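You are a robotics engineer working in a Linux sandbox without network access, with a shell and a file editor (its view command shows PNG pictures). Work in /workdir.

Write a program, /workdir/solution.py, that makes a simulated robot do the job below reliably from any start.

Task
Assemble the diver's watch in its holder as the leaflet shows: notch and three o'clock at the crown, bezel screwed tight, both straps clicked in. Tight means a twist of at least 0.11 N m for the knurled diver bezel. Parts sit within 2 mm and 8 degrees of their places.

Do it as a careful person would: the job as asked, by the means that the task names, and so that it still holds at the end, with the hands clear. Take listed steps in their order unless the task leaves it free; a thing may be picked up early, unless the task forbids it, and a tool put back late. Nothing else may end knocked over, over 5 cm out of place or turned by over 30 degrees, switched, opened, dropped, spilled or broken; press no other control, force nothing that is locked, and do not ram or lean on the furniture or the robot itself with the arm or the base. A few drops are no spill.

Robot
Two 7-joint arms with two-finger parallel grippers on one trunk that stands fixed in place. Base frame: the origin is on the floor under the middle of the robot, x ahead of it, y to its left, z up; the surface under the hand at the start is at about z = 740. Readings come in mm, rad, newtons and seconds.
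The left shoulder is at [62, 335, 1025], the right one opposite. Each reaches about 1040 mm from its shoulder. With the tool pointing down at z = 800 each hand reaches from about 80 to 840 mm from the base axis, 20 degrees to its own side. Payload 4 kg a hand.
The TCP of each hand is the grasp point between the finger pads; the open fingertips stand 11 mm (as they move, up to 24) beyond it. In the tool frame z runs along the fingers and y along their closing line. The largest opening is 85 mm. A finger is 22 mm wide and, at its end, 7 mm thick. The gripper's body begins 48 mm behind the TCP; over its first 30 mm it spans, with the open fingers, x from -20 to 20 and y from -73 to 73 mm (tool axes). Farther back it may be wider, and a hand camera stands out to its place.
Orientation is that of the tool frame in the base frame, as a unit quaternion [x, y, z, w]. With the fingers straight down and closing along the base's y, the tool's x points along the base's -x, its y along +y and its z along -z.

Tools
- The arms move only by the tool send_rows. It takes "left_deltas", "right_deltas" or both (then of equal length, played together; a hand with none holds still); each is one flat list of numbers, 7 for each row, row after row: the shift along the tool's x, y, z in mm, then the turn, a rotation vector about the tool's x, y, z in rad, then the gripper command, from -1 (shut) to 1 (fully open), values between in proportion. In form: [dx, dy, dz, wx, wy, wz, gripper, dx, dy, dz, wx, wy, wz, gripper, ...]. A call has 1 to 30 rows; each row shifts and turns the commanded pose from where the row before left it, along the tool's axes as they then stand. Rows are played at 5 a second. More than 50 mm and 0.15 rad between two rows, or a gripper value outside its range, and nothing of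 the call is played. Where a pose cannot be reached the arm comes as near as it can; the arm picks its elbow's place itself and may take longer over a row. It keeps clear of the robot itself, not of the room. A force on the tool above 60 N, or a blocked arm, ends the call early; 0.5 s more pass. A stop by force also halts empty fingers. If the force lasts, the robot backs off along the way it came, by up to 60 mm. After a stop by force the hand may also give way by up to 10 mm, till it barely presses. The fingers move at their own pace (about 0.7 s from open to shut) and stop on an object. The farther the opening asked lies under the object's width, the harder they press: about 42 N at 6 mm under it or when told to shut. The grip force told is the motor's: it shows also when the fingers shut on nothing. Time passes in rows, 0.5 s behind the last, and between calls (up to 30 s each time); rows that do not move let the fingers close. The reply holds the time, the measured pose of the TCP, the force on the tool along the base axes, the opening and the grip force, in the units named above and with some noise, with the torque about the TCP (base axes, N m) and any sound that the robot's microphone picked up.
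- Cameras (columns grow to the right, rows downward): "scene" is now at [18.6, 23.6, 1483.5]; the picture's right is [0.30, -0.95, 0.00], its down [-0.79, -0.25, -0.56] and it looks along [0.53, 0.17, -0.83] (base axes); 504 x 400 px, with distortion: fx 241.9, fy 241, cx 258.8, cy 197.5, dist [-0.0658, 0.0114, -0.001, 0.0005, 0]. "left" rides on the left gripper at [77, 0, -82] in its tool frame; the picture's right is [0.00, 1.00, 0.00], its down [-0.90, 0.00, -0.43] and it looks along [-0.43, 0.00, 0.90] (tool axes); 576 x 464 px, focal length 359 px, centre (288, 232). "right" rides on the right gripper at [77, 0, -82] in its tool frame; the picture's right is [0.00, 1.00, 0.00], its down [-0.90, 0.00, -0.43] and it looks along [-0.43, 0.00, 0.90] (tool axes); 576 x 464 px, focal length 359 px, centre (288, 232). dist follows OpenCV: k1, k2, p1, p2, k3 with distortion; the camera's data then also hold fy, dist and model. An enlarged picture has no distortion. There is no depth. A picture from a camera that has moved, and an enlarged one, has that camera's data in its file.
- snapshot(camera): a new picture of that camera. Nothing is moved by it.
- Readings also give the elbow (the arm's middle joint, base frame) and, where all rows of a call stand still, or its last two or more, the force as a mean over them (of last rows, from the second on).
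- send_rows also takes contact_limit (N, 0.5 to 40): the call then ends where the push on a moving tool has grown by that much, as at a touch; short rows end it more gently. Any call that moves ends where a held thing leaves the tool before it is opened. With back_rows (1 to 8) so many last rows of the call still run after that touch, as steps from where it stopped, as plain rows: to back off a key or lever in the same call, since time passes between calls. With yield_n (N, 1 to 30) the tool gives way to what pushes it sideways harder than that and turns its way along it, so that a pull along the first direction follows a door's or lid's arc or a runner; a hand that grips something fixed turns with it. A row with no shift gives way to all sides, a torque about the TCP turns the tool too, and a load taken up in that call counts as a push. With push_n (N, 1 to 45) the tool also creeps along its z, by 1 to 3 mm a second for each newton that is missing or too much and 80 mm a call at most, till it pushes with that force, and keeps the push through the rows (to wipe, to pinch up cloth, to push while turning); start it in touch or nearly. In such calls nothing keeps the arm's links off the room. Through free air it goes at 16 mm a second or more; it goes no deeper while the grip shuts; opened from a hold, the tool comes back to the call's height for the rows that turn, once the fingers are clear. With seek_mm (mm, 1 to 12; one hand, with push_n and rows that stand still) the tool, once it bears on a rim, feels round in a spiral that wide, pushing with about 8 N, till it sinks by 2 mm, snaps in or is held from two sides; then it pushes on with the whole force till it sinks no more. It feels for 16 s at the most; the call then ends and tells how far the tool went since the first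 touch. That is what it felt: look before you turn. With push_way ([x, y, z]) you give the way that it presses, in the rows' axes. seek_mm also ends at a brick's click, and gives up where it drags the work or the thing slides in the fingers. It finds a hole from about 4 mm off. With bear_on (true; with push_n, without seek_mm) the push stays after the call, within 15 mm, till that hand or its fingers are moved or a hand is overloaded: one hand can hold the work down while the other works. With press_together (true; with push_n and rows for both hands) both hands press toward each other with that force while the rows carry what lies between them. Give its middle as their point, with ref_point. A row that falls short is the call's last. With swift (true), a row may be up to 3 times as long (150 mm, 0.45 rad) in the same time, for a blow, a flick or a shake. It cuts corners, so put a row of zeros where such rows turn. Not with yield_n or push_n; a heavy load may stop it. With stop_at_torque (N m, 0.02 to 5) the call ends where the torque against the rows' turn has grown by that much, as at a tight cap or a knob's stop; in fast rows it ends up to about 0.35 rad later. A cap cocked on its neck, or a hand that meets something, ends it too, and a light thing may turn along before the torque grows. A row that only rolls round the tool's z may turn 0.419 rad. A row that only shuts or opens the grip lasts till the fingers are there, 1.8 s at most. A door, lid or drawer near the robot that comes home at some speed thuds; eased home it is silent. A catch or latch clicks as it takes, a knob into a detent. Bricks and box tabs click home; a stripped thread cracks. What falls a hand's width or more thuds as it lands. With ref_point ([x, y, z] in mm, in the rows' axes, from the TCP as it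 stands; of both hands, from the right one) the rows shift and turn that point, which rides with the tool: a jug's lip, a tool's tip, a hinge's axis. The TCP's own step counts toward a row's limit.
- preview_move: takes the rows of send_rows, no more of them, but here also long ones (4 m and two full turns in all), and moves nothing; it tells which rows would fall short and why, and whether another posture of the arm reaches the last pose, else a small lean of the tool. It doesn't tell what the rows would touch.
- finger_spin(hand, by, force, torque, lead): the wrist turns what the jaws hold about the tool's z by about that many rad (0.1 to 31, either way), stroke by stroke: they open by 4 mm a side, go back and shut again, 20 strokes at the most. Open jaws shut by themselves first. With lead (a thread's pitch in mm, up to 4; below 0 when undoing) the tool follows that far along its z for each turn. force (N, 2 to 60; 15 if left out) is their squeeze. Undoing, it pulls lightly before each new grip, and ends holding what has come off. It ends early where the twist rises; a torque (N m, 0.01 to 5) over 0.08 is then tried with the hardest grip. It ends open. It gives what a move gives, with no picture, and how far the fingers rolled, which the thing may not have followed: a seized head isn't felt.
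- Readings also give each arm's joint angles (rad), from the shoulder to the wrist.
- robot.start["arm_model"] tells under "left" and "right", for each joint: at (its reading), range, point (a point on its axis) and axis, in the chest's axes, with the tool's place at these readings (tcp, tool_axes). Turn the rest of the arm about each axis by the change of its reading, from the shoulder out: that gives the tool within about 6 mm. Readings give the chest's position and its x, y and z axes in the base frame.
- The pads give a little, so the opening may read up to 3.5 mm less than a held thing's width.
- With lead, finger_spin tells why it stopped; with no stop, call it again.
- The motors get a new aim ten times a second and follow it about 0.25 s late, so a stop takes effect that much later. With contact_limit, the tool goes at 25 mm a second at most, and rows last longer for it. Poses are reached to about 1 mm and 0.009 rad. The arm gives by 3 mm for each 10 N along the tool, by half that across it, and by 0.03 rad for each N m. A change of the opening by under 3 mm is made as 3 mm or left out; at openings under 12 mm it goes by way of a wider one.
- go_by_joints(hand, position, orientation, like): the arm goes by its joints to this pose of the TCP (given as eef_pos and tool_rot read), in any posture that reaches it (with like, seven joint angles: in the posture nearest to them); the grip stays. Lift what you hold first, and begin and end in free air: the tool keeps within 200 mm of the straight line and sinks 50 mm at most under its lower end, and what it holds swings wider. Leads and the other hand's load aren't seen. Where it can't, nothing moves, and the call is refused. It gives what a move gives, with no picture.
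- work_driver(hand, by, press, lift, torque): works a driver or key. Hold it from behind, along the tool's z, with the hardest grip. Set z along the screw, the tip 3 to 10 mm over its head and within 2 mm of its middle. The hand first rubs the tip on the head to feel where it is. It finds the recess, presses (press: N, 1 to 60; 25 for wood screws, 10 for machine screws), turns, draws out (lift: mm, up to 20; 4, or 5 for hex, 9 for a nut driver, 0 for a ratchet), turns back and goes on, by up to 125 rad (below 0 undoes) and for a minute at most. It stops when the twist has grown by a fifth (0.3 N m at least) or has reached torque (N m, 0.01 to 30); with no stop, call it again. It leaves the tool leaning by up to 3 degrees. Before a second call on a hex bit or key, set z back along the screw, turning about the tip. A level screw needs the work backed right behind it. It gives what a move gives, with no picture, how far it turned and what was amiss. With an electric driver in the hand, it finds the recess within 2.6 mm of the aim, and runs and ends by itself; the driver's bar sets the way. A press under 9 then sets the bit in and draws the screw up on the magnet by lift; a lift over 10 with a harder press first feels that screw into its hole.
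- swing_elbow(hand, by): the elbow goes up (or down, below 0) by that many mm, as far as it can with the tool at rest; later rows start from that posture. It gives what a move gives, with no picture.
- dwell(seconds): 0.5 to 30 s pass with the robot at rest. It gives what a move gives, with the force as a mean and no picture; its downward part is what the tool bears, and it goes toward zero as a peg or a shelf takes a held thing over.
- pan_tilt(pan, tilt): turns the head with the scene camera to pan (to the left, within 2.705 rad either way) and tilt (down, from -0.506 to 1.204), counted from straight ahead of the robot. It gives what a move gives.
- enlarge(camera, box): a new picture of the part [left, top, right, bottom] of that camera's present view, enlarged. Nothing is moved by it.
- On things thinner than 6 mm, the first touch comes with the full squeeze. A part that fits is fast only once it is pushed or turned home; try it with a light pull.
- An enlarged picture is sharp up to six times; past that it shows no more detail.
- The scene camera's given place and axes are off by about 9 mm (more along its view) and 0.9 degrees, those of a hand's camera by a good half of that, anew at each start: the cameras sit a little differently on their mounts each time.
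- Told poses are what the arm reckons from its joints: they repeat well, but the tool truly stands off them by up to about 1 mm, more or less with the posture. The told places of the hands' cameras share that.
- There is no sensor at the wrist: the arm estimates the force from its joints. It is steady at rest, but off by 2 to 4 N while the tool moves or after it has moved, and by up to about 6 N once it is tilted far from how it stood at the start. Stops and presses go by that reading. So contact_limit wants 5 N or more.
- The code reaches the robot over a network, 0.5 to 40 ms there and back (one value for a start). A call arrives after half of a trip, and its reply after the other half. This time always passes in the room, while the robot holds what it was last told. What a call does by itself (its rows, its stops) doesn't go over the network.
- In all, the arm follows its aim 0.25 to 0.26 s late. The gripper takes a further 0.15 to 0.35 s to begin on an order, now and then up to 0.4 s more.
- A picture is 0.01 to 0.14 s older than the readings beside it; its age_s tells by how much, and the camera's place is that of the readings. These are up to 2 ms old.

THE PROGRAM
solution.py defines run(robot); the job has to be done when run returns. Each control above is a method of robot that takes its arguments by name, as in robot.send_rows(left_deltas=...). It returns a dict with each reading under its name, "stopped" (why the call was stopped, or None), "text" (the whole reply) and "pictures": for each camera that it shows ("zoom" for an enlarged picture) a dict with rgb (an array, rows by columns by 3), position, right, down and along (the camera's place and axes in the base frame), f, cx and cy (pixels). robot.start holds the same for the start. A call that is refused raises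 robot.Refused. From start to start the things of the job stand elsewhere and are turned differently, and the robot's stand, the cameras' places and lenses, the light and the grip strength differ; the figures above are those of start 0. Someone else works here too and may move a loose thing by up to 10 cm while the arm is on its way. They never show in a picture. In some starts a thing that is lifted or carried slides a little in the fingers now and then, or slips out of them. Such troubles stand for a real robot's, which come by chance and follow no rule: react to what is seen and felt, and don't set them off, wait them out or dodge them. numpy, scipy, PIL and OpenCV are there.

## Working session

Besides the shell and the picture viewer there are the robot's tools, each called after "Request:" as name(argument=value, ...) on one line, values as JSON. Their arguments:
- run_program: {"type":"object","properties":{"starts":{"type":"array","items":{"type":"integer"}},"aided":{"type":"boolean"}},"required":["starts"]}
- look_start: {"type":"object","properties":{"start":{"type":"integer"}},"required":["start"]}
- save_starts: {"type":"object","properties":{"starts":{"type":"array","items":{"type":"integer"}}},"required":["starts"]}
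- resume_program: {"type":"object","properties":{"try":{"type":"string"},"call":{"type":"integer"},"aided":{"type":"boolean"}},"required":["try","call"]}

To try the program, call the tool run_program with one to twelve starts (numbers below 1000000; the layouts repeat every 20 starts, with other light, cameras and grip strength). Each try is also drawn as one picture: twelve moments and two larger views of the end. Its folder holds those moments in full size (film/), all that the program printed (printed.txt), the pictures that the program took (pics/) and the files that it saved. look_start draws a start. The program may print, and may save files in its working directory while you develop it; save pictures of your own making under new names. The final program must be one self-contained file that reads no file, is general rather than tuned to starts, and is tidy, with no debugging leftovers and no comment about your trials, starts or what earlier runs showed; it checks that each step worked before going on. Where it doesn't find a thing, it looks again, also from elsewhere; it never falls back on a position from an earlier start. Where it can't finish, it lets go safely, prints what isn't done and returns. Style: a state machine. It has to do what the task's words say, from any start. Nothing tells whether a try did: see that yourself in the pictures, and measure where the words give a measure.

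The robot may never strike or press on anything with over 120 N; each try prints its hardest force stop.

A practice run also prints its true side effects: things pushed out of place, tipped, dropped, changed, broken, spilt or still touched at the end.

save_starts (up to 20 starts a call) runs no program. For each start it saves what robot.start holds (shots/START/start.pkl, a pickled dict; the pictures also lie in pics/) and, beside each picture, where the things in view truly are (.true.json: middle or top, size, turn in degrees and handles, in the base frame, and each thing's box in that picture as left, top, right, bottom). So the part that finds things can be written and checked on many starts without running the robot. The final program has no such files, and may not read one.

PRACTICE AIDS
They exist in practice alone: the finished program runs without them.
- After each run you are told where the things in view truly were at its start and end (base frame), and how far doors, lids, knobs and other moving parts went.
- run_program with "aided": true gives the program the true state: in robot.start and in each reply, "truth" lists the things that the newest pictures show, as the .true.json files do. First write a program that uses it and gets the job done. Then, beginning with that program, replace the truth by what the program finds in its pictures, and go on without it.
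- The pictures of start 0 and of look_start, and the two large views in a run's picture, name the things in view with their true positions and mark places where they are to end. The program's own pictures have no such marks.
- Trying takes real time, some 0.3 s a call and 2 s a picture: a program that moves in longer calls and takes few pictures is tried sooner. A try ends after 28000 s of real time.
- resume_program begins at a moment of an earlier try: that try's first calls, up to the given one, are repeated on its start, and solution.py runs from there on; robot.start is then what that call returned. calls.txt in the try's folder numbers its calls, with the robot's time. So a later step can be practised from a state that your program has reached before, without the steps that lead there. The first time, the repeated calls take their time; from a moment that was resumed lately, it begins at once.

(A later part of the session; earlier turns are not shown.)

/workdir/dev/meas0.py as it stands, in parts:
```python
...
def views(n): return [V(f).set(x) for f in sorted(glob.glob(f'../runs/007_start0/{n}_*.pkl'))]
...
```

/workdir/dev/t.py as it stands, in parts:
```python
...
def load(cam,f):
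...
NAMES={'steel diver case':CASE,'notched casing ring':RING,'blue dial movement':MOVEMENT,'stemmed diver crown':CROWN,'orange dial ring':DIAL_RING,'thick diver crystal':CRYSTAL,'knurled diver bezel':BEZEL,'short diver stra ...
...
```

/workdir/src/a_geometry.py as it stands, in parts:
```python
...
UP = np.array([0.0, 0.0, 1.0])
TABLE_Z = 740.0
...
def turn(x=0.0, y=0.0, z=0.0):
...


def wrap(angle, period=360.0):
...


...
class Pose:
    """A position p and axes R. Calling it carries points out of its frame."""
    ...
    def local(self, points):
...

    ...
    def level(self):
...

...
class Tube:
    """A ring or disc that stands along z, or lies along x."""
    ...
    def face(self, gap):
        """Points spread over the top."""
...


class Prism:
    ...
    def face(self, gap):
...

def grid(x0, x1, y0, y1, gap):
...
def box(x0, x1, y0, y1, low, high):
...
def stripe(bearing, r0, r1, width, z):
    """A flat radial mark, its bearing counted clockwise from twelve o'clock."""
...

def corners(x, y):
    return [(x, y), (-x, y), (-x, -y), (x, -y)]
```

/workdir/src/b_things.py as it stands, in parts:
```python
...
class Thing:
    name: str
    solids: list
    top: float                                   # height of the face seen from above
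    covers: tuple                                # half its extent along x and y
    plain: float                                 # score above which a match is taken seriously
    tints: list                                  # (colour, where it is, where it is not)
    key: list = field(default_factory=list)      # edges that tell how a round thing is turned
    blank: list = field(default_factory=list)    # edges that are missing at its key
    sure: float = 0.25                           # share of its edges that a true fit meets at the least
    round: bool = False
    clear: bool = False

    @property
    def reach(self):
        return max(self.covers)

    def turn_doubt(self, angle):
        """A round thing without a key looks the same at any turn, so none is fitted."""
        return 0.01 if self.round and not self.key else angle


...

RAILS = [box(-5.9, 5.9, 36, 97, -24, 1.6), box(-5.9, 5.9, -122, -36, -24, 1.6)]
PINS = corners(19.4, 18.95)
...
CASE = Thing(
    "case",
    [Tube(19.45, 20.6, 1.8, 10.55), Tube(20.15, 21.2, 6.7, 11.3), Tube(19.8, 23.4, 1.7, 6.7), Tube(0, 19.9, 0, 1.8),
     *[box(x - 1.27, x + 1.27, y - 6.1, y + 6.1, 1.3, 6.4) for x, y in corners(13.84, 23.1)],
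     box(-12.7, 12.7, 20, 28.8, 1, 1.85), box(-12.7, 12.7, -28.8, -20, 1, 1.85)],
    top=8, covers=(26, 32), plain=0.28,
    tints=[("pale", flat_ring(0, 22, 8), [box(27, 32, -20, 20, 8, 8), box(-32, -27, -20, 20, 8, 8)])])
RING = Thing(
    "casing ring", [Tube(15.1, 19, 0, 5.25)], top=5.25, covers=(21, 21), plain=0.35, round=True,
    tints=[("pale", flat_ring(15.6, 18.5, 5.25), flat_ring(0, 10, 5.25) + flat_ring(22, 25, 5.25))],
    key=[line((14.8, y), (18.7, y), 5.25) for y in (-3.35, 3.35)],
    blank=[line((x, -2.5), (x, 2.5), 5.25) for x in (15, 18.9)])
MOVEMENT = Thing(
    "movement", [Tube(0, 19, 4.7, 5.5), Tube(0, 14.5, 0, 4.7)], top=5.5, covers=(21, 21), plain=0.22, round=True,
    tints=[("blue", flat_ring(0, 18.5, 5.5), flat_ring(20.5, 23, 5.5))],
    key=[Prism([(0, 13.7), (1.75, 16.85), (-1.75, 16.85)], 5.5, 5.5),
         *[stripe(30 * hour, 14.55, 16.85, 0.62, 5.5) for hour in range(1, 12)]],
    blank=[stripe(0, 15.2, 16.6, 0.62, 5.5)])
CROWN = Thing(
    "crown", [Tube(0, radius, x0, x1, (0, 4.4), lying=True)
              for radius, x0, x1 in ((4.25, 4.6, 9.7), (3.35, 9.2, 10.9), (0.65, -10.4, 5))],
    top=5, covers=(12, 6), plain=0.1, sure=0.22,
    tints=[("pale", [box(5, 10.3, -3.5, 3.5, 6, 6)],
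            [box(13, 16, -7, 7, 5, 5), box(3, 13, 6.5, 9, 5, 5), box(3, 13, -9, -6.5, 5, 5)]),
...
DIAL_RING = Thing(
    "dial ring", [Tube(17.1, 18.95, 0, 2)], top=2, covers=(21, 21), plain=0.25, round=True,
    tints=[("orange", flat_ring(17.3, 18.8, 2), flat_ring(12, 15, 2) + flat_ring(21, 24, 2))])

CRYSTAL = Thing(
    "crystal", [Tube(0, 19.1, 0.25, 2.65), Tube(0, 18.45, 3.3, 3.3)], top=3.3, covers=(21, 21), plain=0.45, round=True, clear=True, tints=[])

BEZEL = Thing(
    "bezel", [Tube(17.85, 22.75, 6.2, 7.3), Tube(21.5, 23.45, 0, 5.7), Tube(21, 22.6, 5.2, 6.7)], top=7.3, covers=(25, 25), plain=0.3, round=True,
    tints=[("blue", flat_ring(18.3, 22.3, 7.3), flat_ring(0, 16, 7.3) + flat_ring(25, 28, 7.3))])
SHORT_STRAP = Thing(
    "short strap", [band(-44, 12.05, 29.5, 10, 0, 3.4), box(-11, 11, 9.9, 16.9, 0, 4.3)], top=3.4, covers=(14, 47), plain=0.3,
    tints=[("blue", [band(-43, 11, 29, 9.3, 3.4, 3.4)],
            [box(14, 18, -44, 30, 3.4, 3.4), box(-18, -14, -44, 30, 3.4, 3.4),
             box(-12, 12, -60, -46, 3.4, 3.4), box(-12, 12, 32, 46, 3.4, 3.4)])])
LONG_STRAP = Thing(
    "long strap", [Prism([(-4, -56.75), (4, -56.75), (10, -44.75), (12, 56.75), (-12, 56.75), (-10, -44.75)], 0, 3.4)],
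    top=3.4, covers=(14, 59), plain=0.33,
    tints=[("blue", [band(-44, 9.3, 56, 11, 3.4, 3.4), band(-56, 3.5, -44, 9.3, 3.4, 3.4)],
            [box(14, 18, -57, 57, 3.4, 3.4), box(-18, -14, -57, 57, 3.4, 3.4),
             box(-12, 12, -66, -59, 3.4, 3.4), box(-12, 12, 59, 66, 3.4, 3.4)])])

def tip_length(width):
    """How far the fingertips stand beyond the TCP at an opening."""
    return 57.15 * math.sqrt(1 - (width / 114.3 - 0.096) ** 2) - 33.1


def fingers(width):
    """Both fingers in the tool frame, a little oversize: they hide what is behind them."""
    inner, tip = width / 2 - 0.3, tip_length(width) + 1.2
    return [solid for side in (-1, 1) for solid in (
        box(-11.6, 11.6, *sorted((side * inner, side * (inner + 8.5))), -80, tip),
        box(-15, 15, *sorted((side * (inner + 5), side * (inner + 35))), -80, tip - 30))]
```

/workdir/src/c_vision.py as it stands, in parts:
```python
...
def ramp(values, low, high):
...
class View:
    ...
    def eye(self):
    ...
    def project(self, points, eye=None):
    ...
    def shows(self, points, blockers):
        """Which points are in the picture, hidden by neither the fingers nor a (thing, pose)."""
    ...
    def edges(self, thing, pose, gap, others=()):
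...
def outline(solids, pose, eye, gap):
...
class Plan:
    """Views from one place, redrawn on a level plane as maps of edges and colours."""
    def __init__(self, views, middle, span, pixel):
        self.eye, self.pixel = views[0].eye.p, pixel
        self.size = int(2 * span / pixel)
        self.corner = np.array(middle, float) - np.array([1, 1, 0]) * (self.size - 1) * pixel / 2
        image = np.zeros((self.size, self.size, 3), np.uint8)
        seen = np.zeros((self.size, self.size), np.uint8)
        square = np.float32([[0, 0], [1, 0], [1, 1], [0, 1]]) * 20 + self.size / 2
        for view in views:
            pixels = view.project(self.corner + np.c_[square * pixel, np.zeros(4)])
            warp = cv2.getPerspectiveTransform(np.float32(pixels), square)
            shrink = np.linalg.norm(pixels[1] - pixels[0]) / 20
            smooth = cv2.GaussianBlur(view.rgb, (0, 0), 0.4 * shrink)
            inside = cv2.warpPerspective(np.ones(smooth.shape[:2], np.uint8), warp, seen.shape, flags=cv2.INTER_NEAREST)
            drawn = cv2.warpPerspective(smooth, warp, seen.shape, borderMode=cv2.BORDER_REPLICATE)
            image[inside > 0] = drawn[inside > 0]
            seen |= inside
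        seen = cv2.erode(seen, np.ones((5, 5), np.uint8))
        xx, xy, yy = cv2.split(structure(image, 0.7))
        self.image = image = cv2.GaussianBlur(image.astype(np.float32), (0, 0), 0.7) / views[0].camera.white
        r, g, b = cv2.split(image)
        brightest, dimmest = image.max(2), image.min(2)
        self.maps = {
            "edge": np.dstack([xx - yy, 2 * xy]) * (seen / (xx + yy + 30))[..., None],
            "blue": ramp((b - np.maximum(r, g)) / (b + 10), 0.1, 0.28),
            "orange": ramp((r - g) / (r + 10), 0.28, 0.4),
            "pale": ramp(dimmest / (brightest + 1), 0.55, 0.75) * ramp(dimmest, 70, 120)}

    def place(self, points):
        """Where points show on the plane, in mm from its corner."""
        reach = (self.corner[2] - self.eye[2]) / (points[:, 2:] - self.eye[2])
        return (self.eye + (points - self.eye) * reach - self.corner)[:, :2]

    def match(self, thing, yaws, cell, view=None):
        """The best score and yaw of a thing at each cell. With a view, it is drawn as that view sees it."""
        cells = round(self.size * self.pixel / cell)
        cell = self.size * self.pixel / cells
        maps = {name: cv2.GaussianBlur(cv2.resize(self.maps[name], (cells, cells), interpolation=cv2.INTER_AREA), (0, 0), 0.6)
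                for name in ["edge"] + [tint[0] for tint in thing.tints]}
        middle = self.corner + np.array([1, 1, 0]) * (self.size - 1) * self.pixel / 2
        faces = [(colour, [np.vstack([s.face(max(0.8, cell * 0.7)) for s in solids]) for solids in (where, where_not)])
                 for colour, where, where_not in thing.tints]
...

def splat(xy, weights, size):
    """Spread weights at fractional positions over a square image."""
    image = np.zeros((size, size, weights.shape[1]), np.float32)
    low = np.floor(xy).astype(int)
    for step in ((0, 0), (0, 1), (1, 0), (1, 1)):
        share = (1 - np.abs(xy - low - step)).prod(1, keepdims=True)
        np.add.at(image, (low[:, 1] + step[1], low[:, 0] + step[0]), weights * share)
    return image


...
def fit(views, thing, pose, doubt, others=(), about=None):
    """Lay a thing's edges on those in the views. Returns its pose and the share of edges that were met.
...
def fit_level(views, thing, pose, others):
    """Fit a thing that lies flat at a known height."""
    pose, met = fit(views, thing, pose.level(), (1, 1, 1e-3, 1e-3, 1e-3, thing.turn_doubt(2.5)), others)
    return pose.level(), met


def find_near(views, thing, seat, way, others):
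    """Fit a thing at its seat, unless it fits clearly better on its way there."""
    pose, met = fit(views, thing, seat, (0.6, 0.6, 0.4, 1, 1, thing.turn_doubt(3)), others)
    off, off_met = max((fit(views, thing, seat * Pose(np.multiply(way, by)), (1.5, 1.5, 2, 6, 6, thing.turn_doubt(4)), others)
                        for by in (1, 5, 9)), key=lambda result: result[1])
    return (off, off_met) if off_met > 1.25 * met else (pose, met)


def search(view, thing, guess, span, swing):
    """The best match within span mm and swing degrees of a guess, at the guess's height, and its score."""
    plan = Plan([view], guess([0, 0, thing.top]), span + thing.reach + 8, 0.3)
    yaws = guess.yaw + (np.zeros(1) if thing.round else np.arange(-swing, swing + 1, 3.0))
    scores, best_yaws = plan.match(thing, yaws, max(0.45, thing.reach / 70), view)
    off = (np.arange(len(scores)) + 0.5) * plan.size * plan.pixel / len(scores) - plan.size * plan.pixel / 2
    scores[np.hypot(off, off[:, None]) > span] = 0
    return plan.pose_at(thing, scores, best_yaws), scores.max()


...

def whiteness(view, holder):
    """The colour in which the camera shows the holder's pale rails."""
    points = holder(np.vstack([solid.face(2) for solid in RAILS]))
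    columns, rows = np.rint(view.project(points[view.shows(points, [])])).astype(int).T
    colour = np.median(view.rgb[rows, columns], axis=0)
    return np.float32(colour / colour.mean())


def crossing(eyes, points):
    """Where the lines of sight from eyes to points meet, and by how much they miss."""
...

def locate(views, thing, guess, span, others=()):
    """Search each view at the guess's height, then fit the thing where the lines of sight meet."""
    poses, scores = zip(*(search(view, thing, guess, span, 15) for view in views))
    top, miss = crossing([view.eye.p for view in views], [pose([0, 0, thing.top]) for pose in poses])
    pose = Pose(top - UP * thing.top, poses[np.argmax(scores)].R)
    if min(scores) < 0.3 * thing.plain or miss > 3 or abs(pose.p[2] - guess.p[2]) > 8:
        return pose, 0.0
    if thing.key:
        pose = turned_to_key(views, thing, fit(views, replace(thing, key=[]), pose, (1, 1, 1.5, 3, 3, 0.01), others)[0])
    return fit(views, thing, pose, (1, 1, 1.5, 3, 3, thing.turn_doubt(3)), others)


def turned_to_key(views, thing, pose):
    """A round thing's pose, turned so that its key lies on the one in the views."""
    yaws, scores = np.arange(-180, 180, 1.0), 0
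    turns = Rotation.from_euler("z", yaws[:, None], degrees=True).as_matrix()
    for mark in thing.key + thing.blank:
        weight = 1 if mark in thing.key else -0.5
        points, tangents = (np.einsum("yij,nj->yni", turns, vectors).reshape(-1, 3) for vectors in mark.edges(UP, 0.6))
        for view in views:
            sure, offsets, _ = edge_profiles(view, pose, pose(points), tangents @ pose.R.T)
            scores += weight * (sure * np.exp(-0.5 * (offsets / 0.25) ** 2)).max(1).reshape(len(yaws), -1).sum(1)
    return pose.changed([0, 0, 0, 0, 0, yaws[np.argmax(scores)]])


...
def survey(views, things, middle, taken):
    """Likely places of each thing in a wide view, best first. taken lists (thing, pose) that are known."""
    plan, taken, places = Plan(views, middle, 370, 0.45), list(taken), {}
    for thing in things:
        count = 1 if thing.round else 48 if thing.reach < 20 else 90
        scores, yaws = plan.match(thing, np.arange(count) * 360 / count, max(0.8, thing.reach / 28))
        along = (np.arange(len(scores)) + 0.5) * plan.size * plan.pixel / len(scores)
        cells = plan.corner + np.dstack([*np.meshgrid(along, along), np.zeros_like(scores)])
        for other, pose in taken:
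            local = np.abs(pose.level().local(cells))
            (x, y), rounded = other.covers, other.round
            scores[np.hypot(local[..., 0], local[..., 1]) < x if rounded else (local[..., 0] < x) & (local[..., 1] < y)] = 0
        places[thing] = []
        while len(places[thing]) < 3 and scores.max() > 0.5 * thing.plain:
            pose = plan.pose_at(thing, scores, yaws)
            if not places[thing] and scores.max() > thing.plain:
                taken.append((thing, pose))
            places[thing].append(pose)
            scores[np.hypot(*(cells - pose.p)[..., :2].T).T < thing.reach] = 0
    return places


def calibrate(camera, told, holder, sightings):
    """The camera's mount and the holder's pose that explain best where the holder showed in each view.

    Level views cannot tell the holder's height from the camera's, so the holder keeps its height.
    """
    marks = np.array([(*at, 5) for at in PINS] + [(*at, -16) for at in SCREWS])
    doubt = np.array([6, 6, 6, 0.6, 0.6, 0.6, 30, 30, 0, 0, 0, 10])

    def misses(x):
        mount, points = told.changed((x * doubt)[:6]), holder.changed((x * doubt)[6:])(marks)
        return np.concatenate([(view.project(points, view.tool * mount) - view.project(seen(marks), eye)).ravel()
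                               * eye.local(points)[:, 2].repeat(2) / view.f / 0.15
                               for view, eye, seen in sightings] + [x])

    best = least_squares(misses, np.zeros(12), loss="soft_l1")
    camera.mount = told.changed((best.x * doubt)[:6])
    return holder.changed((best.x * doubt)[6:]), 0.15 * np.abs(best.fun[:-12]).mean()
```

View /tmp/m.png

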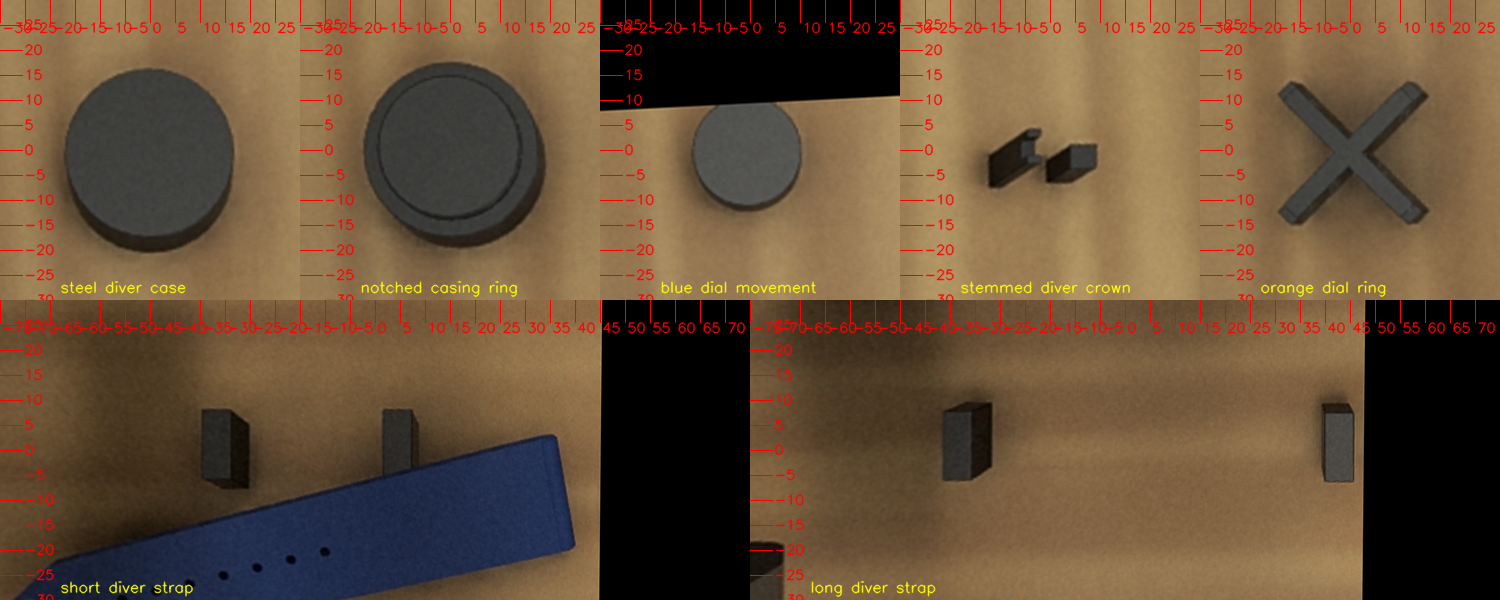

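```bash
cd /workdir; cp -r src /tmp/src_035; cat > /tmp/a.py <<'E'
exec(open('/workdir/dev/t.py').read())
import json,collections
acc=collections.defaultdict(list)
for s in range(20):
    T={}
    for f in glob.glob(f'/workdir/shots/{s}/pics/*.true.json'):
        d=json.load(open(f))
        for t in (d if isinstance(d,list) else d.get('things',d)): T[t['name']]=t
    for n in NAMES:
        b='case parts board' if any(w in n for w in('case','casing','dial','crystal')) else 'strap parts board'
        if n in T and b in T:
            B=Pose(T[b]['centre'],turn(z=T[b]['yaw'])); acc[n].append([*B.local(T[n]['centre'])[:2],wrap(T[n]['yaw']-B.yaw)])
    print(s,[(T[b]['centre'][:2],T[b]['yaw']) for b in('case parts board','strap parts board') if b in T])
for n,a in acc.items(): print(n,len(a),np.mean(a,0),np.std(a,0))
E
python3 /tmp/a.py
```

```text
0 [([530.0, 290.0], -101.0), ([507.0, 38.0], -99.0)]
1 [([572.0, 297.0], -86.0)]
2 [([451.0, 287.0], -93.0), ([491.0, 12.0], -74.0)]
3 [([535.0, 330.0], -96.0), ([506.0, 10.0], -101.0)]
4 [([571.0, 369.0], -78.0), ([550.0, 7.0], -71.0)]
5 [([535.0, 327.0], -85.0), ([499.0, 8.0], -90.0)]
6 [([462.0, 285.0], -87.0), ([486.0, 0.0], -72.0)]
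7 [([520.0, 413.0], -81.0), ([544.0, 121.0], -72.0)]
8 [([577.0, 306.0], -90.0), ([590.0, -19.0], -113.0)]
9 [([442.0, 311.0], -120.0), ([455.0, 27.0], -81.0)]
10 [([594.0, 327.0], -94.0), ([604.0, 3.0], -81.0)]
11 [([445.0, 296.0], -88.0), ([462.0, 33.0], -87.0)]
12 [([457.0, 313.0], -85.0), ([444.0, -8.0], -114.0)]
13 [([540.0, 363.0], -105.0), ([505.0, 21.0], -110.0)]
14 [([424.0, 283.0], -87.0), ([486.0, -18.0], -116.0)]
15 [([538.0, 299.0], -99.0), ([560.0, -17.0], -82.0)]
16 [([493.0, 382.0], -97.0), ([543.0, 107.0], -75.0)]
17 [([505.0, 310.0], -77.0), ([481.0, 13.0], -79.0)]
18 [([551.0, 351.0], -103.0), ([469.0, 51.0], -107.0)]
19 [([451.0, 331.0], -96.0), ([424.0, 34.0], -69.0)]
steel diver case 20 [35.83 87.9   0.  ] [0.56 0.49 0.  ]
notched casing ring 20 [-38.21  49.77   0.  ] [0.4  0.49 0.  ]
blue dial movement 20 [36.05 -5.07  0.  ] [0.43 0.5  0.  ]
stemmed diver crown 19 [-41.62  95.2    0.  ] [0.5  0.46 0.  ]
orange dial ring 20 [-37.98 -60.21   0.  ] [0.43 0.29 0.  ]
knurled diver bezel 19 [35.9 95.1  0. ] [0.61 0.45 0.  ]
short diver strap 19 [-35.99 -42.47   0.  ] [0.55 0.49 0.  ]
long diver strap 19 [ 36.06 -45.     0.  ] [0.57 0.53 0.  ]
thick diver crystal 17 [ 36.04 -95.11   0.  ] [0.55 0.47 0.  ]
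```

```bash
cd /workdir; cat > /tmp/e.py <<'E'
import re
def sub(f,a,b,n=1):
    p='/workdir/src/'+f; s=open(p).read()
    assert s.count(a)>=1,(f,a)
    assert n==0 or s.count(a)==n,(f,a,s.count(a))
    open(p,'w').write(s.replace(a,b))
def between(f,a,b,new):
    p='/workdir/src/'+f; s=open(p).read()
    assert s.count(a)==1,(f,a,s.count(a)); i=s.index(a); j=s.index(b,i+1) if b else len(s)
    open(p,'w').write(s[:i]+new+s[j:])
E
cat > /tmp/a.py <<'E'
exec(open('/tmp/e.py').read())
f='a_geometry.py'
sub(f,'''def corners(x, y):
    return [(x, y), (-x, y), (-x, -y), (x, -y)]
''','''def corners(x, y):
    return [(x, y), (-x, y), (-x, -y), (x, -y)]


def faces(solids, gap):
    return np.vstack([solid.face(gap) for solid in solids])


class Relief:
    """How high the bodies, each (solids, pose), stand over every square millimetre round a point."""

    SPAN = 400

    def __init__(self, middle, bodies):
        self.corner = middle[:2] - self.SPAN
        self.heights = np.full((2 * self.SPAN, 2 * self.SPAN), TABLE_Z)
        for solids, pose in bodies:
            points = pose(faces(solids, 0.6))
            np.maximum.at(self.heights, self.cells(points), points[:, 2])

    def cells(self, points):
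        cells = np.clip(points[..., :2] - self.corner, 0, 2 * self.SPAN - 1).astype(int)
        return cells[..., 0], cells[..., 1]

    def under(self, points):
        return self.heights[self.cells(points)]
''')
f='b_things.py'
sub(f,'''    sure: float = 0.25 ''','''    leans: list = field(default_factory=list)    # how it may be rolled and pitched where it has fallen
    sure: float = 0.25 ''')
sub(f,'''    def turn_doubt(self, angle):
        """A round thing without a key looks the same at any turn, so none is fitted."""
        return 0.01 if self.round and not self.key else angle
''','''    def doubt(self, across, up, tilt, yaw):
        """Doubts for a fit. A turn that leaves the thing looking the same is not fitted."""
        lying = all(getattr(solid, "lying", False) for solid in self.solids)
        return across, across, up, 0.01 if lying else tilt, tilt, 0.01 if self.round and not self.key else yaw
''')
sub(f,'''RAILS = [''','''def tipped(tilt, ways):
    return [(tilt * math.cos(way), tilt * math.sin(way)) for way in np.arange(ways) * 2 * np.pi / ways]


ROUND_LEANS = tipped(12, 6) + tipped(24, 12) + tipped(36, 12)
STRAP_LEANS = [(0, -28), (0, 28), *itertools.product((-8, 8), (-20, 0, 20))]

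RAILS = [''')
sub(f,'top=8, covers=(26, 32), plain=0.28,','top=8, covers=(26, 32), plain=0.28, leans=tipped(16, 8),')
sub(f,'''"casing ring", [Tube(15.1, 19, 0, 5.25)], top=5.25, covers=(21, 21), plain=0.35, round=True,''','''"casing ring", [Tube(15.1, 19, 0, 5.25)],
    top=5.25, covers=(21, 21), plain=0.35, leans=ROUND_LEANS, round=True,''')
sub(f,'''Tube(0, 14.5, 0, 4.7)], top=5.5, covers=(21, 21), plain=0.22, round=True,''','''Tube(0, 14.5, 0, 4.7)],
    top=5.5, covers=(21, 21), plain=0.22, leans=ROUND_LEANS, round=True,''')
sub(f,'plain=0.1, sure=0.22,','plain=0.1, leans=[(0, -13), (0, 15), (0, 30)], sure=0.22,')
sub(f,'''[Tube(17.1, 18.95, 0, 2)], top=2, covers=(21, 21), plain=0.25, round=True,''','''[Tube(17.1, 18.95, 0, 2)],
    top=2, covers=(21, 21), plain=0.25, leans=ROUND_LEANS, round=True,''')
sub(f,''' top=3.3, covers=(21, 21), plain=0.45, round=True, clear=True, tints=[])''','''
    top=3.3, covers=(21, 21), plain=0.45, leans=ROUND_LEANS, round=True, clear=True, tints=[])''')
sub(f,''' top=7.3, covers=(25, 25), plain=0.3, round=True,''','''
    top=7.3, covers=(25, 25), plain=0.3, leans=ROUND_LEANS, round=True,''')
sub(f,''' top=3.4, covers=(14, 47), plain=0.3,''','''
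    top=3.4, covers=(14, 47), plain=0.3, leans=STRAP_LEANS,''')
sub(f,'''covers=(14, 59), plain=0.33,''','''covers=(14, 59), plain=0.33, leans=STRAP_LEANS,''')
sub(f,'''def tip_length(width):''','''# The two boards that the parts come on: where on its board each part lies, and the stand under it.
BOARD = [box(-75, 75, -135, 135, -19, -10)]
BOARDS = [
    {CASE: ((36, 88), [Tube(0, 17, -10, 0)]),
     RING: ((-38, 50), [Tube(0, 18, -10, 0), Tube(0, 14.5, 0, 2)]),
     MOVEMENT: ((36, -5), [Tube(0, 11, -10, 0)]),
     DIAL_RING: ((-38, -60), [stripe(bearing, -18.2, 18.2, 5, 1) for bearing in (-45, 45)]),
     CRYSTAL: ((36, -95), [Tube(0, 14, -10, 0)])},
    {CROWN: ((-42, 95), [box(-6, -2, -4, 4, -10, 6), box(4, 10, -3, 3, -10, 0)]),
     BEZEL: ((36, 95), [Tube(0, 22, -10, 0), Tube(0, 17, 0, 2)]),
     SHORT_STRAP: ((-36, -42.5), [box(-7, 7, y - 3, y + 3, -10, 0) for y in (-37, 0)]),
     LONG_STRAP: ((36, -45), [box(-7, 7, y - 3, y + 3, -10, 0) for y in (-38, 38)])}]


def tip_length(width):''')
sub(f,'''def fingers(width):''','''def finger_ends(width, room=0.0):
    """Points on the ends of both fingers in the tool frame, with the way that they take to open by more room."""
    x, y = grid(-12, 12, width / 2, (width + room) / 2 + 8, 1.0)
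    return np.c_[np.r_[x, x], np.r_[y, -y], np.full(2 * len(x), tip_length(width))]


def fingers(width):''')

f='c_vision.py'
between(f,'    def match(self','def splat','''    def match(self, thing, attitudes, cell, view=None):
        """For each attitude, a thing's score at each cell. With a view, it is drawn as that view sees it."""
        cells = round(self.size * self.pixel / cell)
        cell = self.size * self.pixel / cells
        maps = {name: cv2.GaussianBlur(cv2.resize(self.maps[name], (cells, cells), interpolation=cv2.INTER_AREA), (0, 0), 0.6)
                for name in ["edge"] + [tint[0] for tint in thing.tints]}
        tints = [(colour, [faces(solids, max(0.8, cell * 0.7)) for solids in areas]) for colour, *areas in thing.tints]

        def spots(points):
            return (on_level(self.eye, points, self.middle[2]) if view else points)[:, :2] - self.middle[:2]

        def correlate(name, points, weights):
            xy = spots(points) / cell
            half = int(np.abs(xy).max()) + 2
            kernel = splat(xy + half, weights, 2 * half + 1)
            padded = cv2.copyMakeBorder(maps[name], half, half, half, half, cv2.BORDER_CONSTANT)
            return cv2.matchTemplate(padded, kernel, cv2.TM_CCORR)

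        for attitude in attitudes:
            pose = Pose(self.middle, attitude) * Pose(-UP * thing.top)
            if view:
                points, tangents = view.edges(thing, pose, cell)
            else:
                points, tangents = outline(thing.solids, pose, self.middle + UP * 1e4, cell)
                upper = points[:, 2] > self.middle[2] - 6
                points, tangents = points[upper], tangents[upper]
            if len(points) < 10:
                yield np.zeros((cells, cells))
                continue
            along = spots(points + tangents) - spots(points)
            angle = 2 * np.arctan2(along[:, 1], along[:, 0])
            score = np.maximum(correlate("edge", points, -np.c_[np.cos(angle), np.sin(angle)] / len(points)), 0)
            for colour, areas in tints:
                areas = [pose(area)[view.shows(pose(area), [])] if view else pose(area) for area in areas]
                weights = np.concatenate([np.full(len(area), sign / (len(area) + 1)) for area, sign in zip(areas, (1, -1))])
                score *= ramp(correlate(colour, np.vstack(areas), weights[:, None]), -0.1, 1) if len(weights) else 0
            yield score

    def cells(self, scores):
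        """The places of a map's cells."""
        along = ((np.arange(len(scores)) + 0.5) / len(scores) - 0.5) * self.size * self.pixel
        return self.middle + np.dstack([*np.meshgrid(along, along), np.zeros_like(scores)])


''')
between(f,'    def place(self, points):','    def match(self','')
sub(f,'''        self.eye, self.pixel = views[0].eye.p, pixel
        self.size = int(2 * span / pixel)
        self.corner = np.array(middle, float) - np.array([1, 1, 0]) * (self.size - 1) * pixel / 2
''','''        self.eye, self.middle, self.pixel = views[0].eye.p, np.array(middle, float), pixel
        self.size = int(2 * span / pixel)
        corner = self.middle - np.array([1, 1, 0]) * (self.size - 1) * pixel / 2
''')
sub(f,'view.project(self.corner + np.c_','view.project(corner + np.c_')
sub(f,'(1, 1, 1e-3, 1e-3, 1e-3, thing.turn_doubt(2.5))','thing.doubt(1, 1e-3, 1e-3, 2.5)')
sub(f,'(0.6, 0.6, 0.4, 1, 1, thing.turn_doubt(3))','thing.doubt(0.6, 0.4, 1, 3)')
sub(f,'(1.5, 1.5, 2, 6, 6, thing.turn_doubt(4))','thing.doubt(1.5, 2, 6, 4)')
between(f,'def search(','def whiteness','''def search(view, thing, top, span, attitudes):
    """For each attitude, where the middle of a thing's top matches best within span mm of a point, and the score."""
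    plan = Plan([view], top, span + thing.reach + 8, 0.3)
    for scores in plan.match(thing, attitudes, max(0.45, thing.reach / 70), view):
        cells = plan.cells(scores)
        scores[np.linalg.norm(cells - top, axis=2) > span] = 0
        yield cells.reshape(-1, 3)[scores.argmax()], scores.max()


def on_level(eye, points, z):
    """Where the lines of sight to points meet a height."""
    return eye + (points - eye) * (z - eye[2]) / (points[..., 2:] - eye[2])


''')
sub(f,"points = holder(np.vstack([solid.face(2) for solid in RAILS]))","points = holder(faces(RAILS, 2))")
between(f,'def locate(','def turned_to_key','''def locate(views, thing, guess, span, heights, leans, others):
    """Search the views at each height and lean, then fit the thing where the best lines of sight meet."""
    yaws = guess.yaw + (np.zeros(1) if thing.round else np.arange(-15, 16, 3))
    attitudes = [turn(z=yaw) @ turn(*lean) for yaw in yaws for lean in leans]
    eyes, starts, fits = [view.eye.p for view in views], [], []
    for z in heights:
        searches = [search(view, thing, [*guess.p[:2], z + thing.top], span, attitudes) for view in views]
        for attitude, *found in zip(attitudes, *searches):
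            tops, scores = zip(*found)
            top, miss = crossing(eyes, tops)
            if min(scores) > 0.3 * thing.plain and miss < 3 and abs(top[2] - thing.top - z) < 8:
                starts.append((-sum(scores), len(starts), Pose(top, attitude) * Pose(-UP * thing.top)))
    doubt = thing.doubt(1, 1.5, 3 if len(leans) == 1 else 6, 3)
    for _, _, pose in sorted(starts)[:min(len(leans), 4)]:
        fits.append(fit(views, replace(thing, key=[]), pose, doubt, others))
    pose, met = max(fits, key=lambda result: result[1], default=(guess, 0.0))
    if thing.key and met:
        return fit(views, thing, turned_to_key(views, thing, pose), thing.doubt(0.5, 0.5, 2, 3), others)
    return pose, met


''')
between(f,'        count = 1 if thing.round','def calibrate','''        count = 1 if thing.round else 48 if thing.reach < 20 else 90
        scores, yaws, all_yaws = np.float32(-1), 0, np.arange(count) * 360 / count
        for yaw, score in zip(all_yaws, plan.match(thing, [turn(z=yaw) for yaw in all_yaws], max(0.8, thing.reach / 28))):
            scores, yaws = np.maximum(scores, score), np.where(score > scores, yaw, yaws)
        cells = plan.cells(scores)
        for other, pose in taken:
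            local = np.abs(pose.level().local(cells))
            (x, y), rounded = other.covers, other.round
            scores[np.hypot(local[..., 0], local[..., 1]) < x if rounded else (local[..., 0] < x) & (local[..., 1] < y)] = 0
        places[thing] = []
        while len(places[thing]) < 3 and scores.max() > 0.5 * thing.plain:
            best = np.unravel_index(scores.argmax(), scores.shape)
            pose = Pose(cells[best] - UP * thing.top, turn(z=yaws[best]))
            if not places[thing] and scores.max() > thing.plain:
                taken.append((thing, pose))
            places[thing].append(pose)
            scores[np.linalg.norm(cells - cells[best], axis=2) < thing.reach] = 0
    return places


def board_under(places, board, z):
    """The pose of a board that brings the most stands under their parts, or None."""
    pairs = [(complex(*at), complex(*pose.p[:2])) for thing, (at, _) in board.items() for pose in places[thing][:1]]
    best, most = None, 1
    for (a, p), (b, q) in itertools.combinations(pairs, 2):
        spin = np.exp(1j * np.angle((q - p) / (b - a)))
        origin = (p + q - spin * (a + b)) / 2
        agree = sum(math.exp(-abs(origin + spin * at - seen) / 8) for at, seen in pairs)
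        if agree > most:
            best, most = Pose([origin.real, origin.imag, z], turn(z=np.angle(spin, deg=True))), agree
    return best


''')
E
python3 /tmp/a.py; grep -n "turn_doubt\|\.corner\b\|search(\|locate(\|pose_at" src/*.py dev/t.py
```

```text
src/a_geometry.py:185:        self.corner = middle[:2] - self.SPAN
src/a_geometry.py:192:        cells = np.clip(points[..., :2] - self.corner, 0, 2 * self.SPAN - 1).astype(int)
src/c_vision.py:231:def search(view, thing, top, span, attitudes):
src/c_vision.py:260:def locate(views, thing, guess, span, heights, leans, others):
src/c_vision.py:266:        searches = [search(view, thing, [*guess.p[:2], z + thing.top], span, attitudes) for view in views]
src/e_job.py:152:            found.append(locate(views, thing, start, 20, self.watch))
src/e_job.py:227:            guesses = [search(view, HOLDER, self.holder.shifted(UP * z), 25, 3)[0]
src/z_debug.py:47:def search(view, thing, guess, span, swing):
src/z_debug.py:48:    p, s = _search(view, thing, guess, span, swing)
src/z_debug.py:57:_pose_at = Plan.pose_at
src/z_debug.py:58:def _dpose_at(self, thing, scores, yaws):
src/z_debug.py:59:    p = _pose_at(self, thing, scores, yaws); p.score = float(scores.max()); return p
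src/z_debug.py:60:Plan.pose_at = _dpose_at
```

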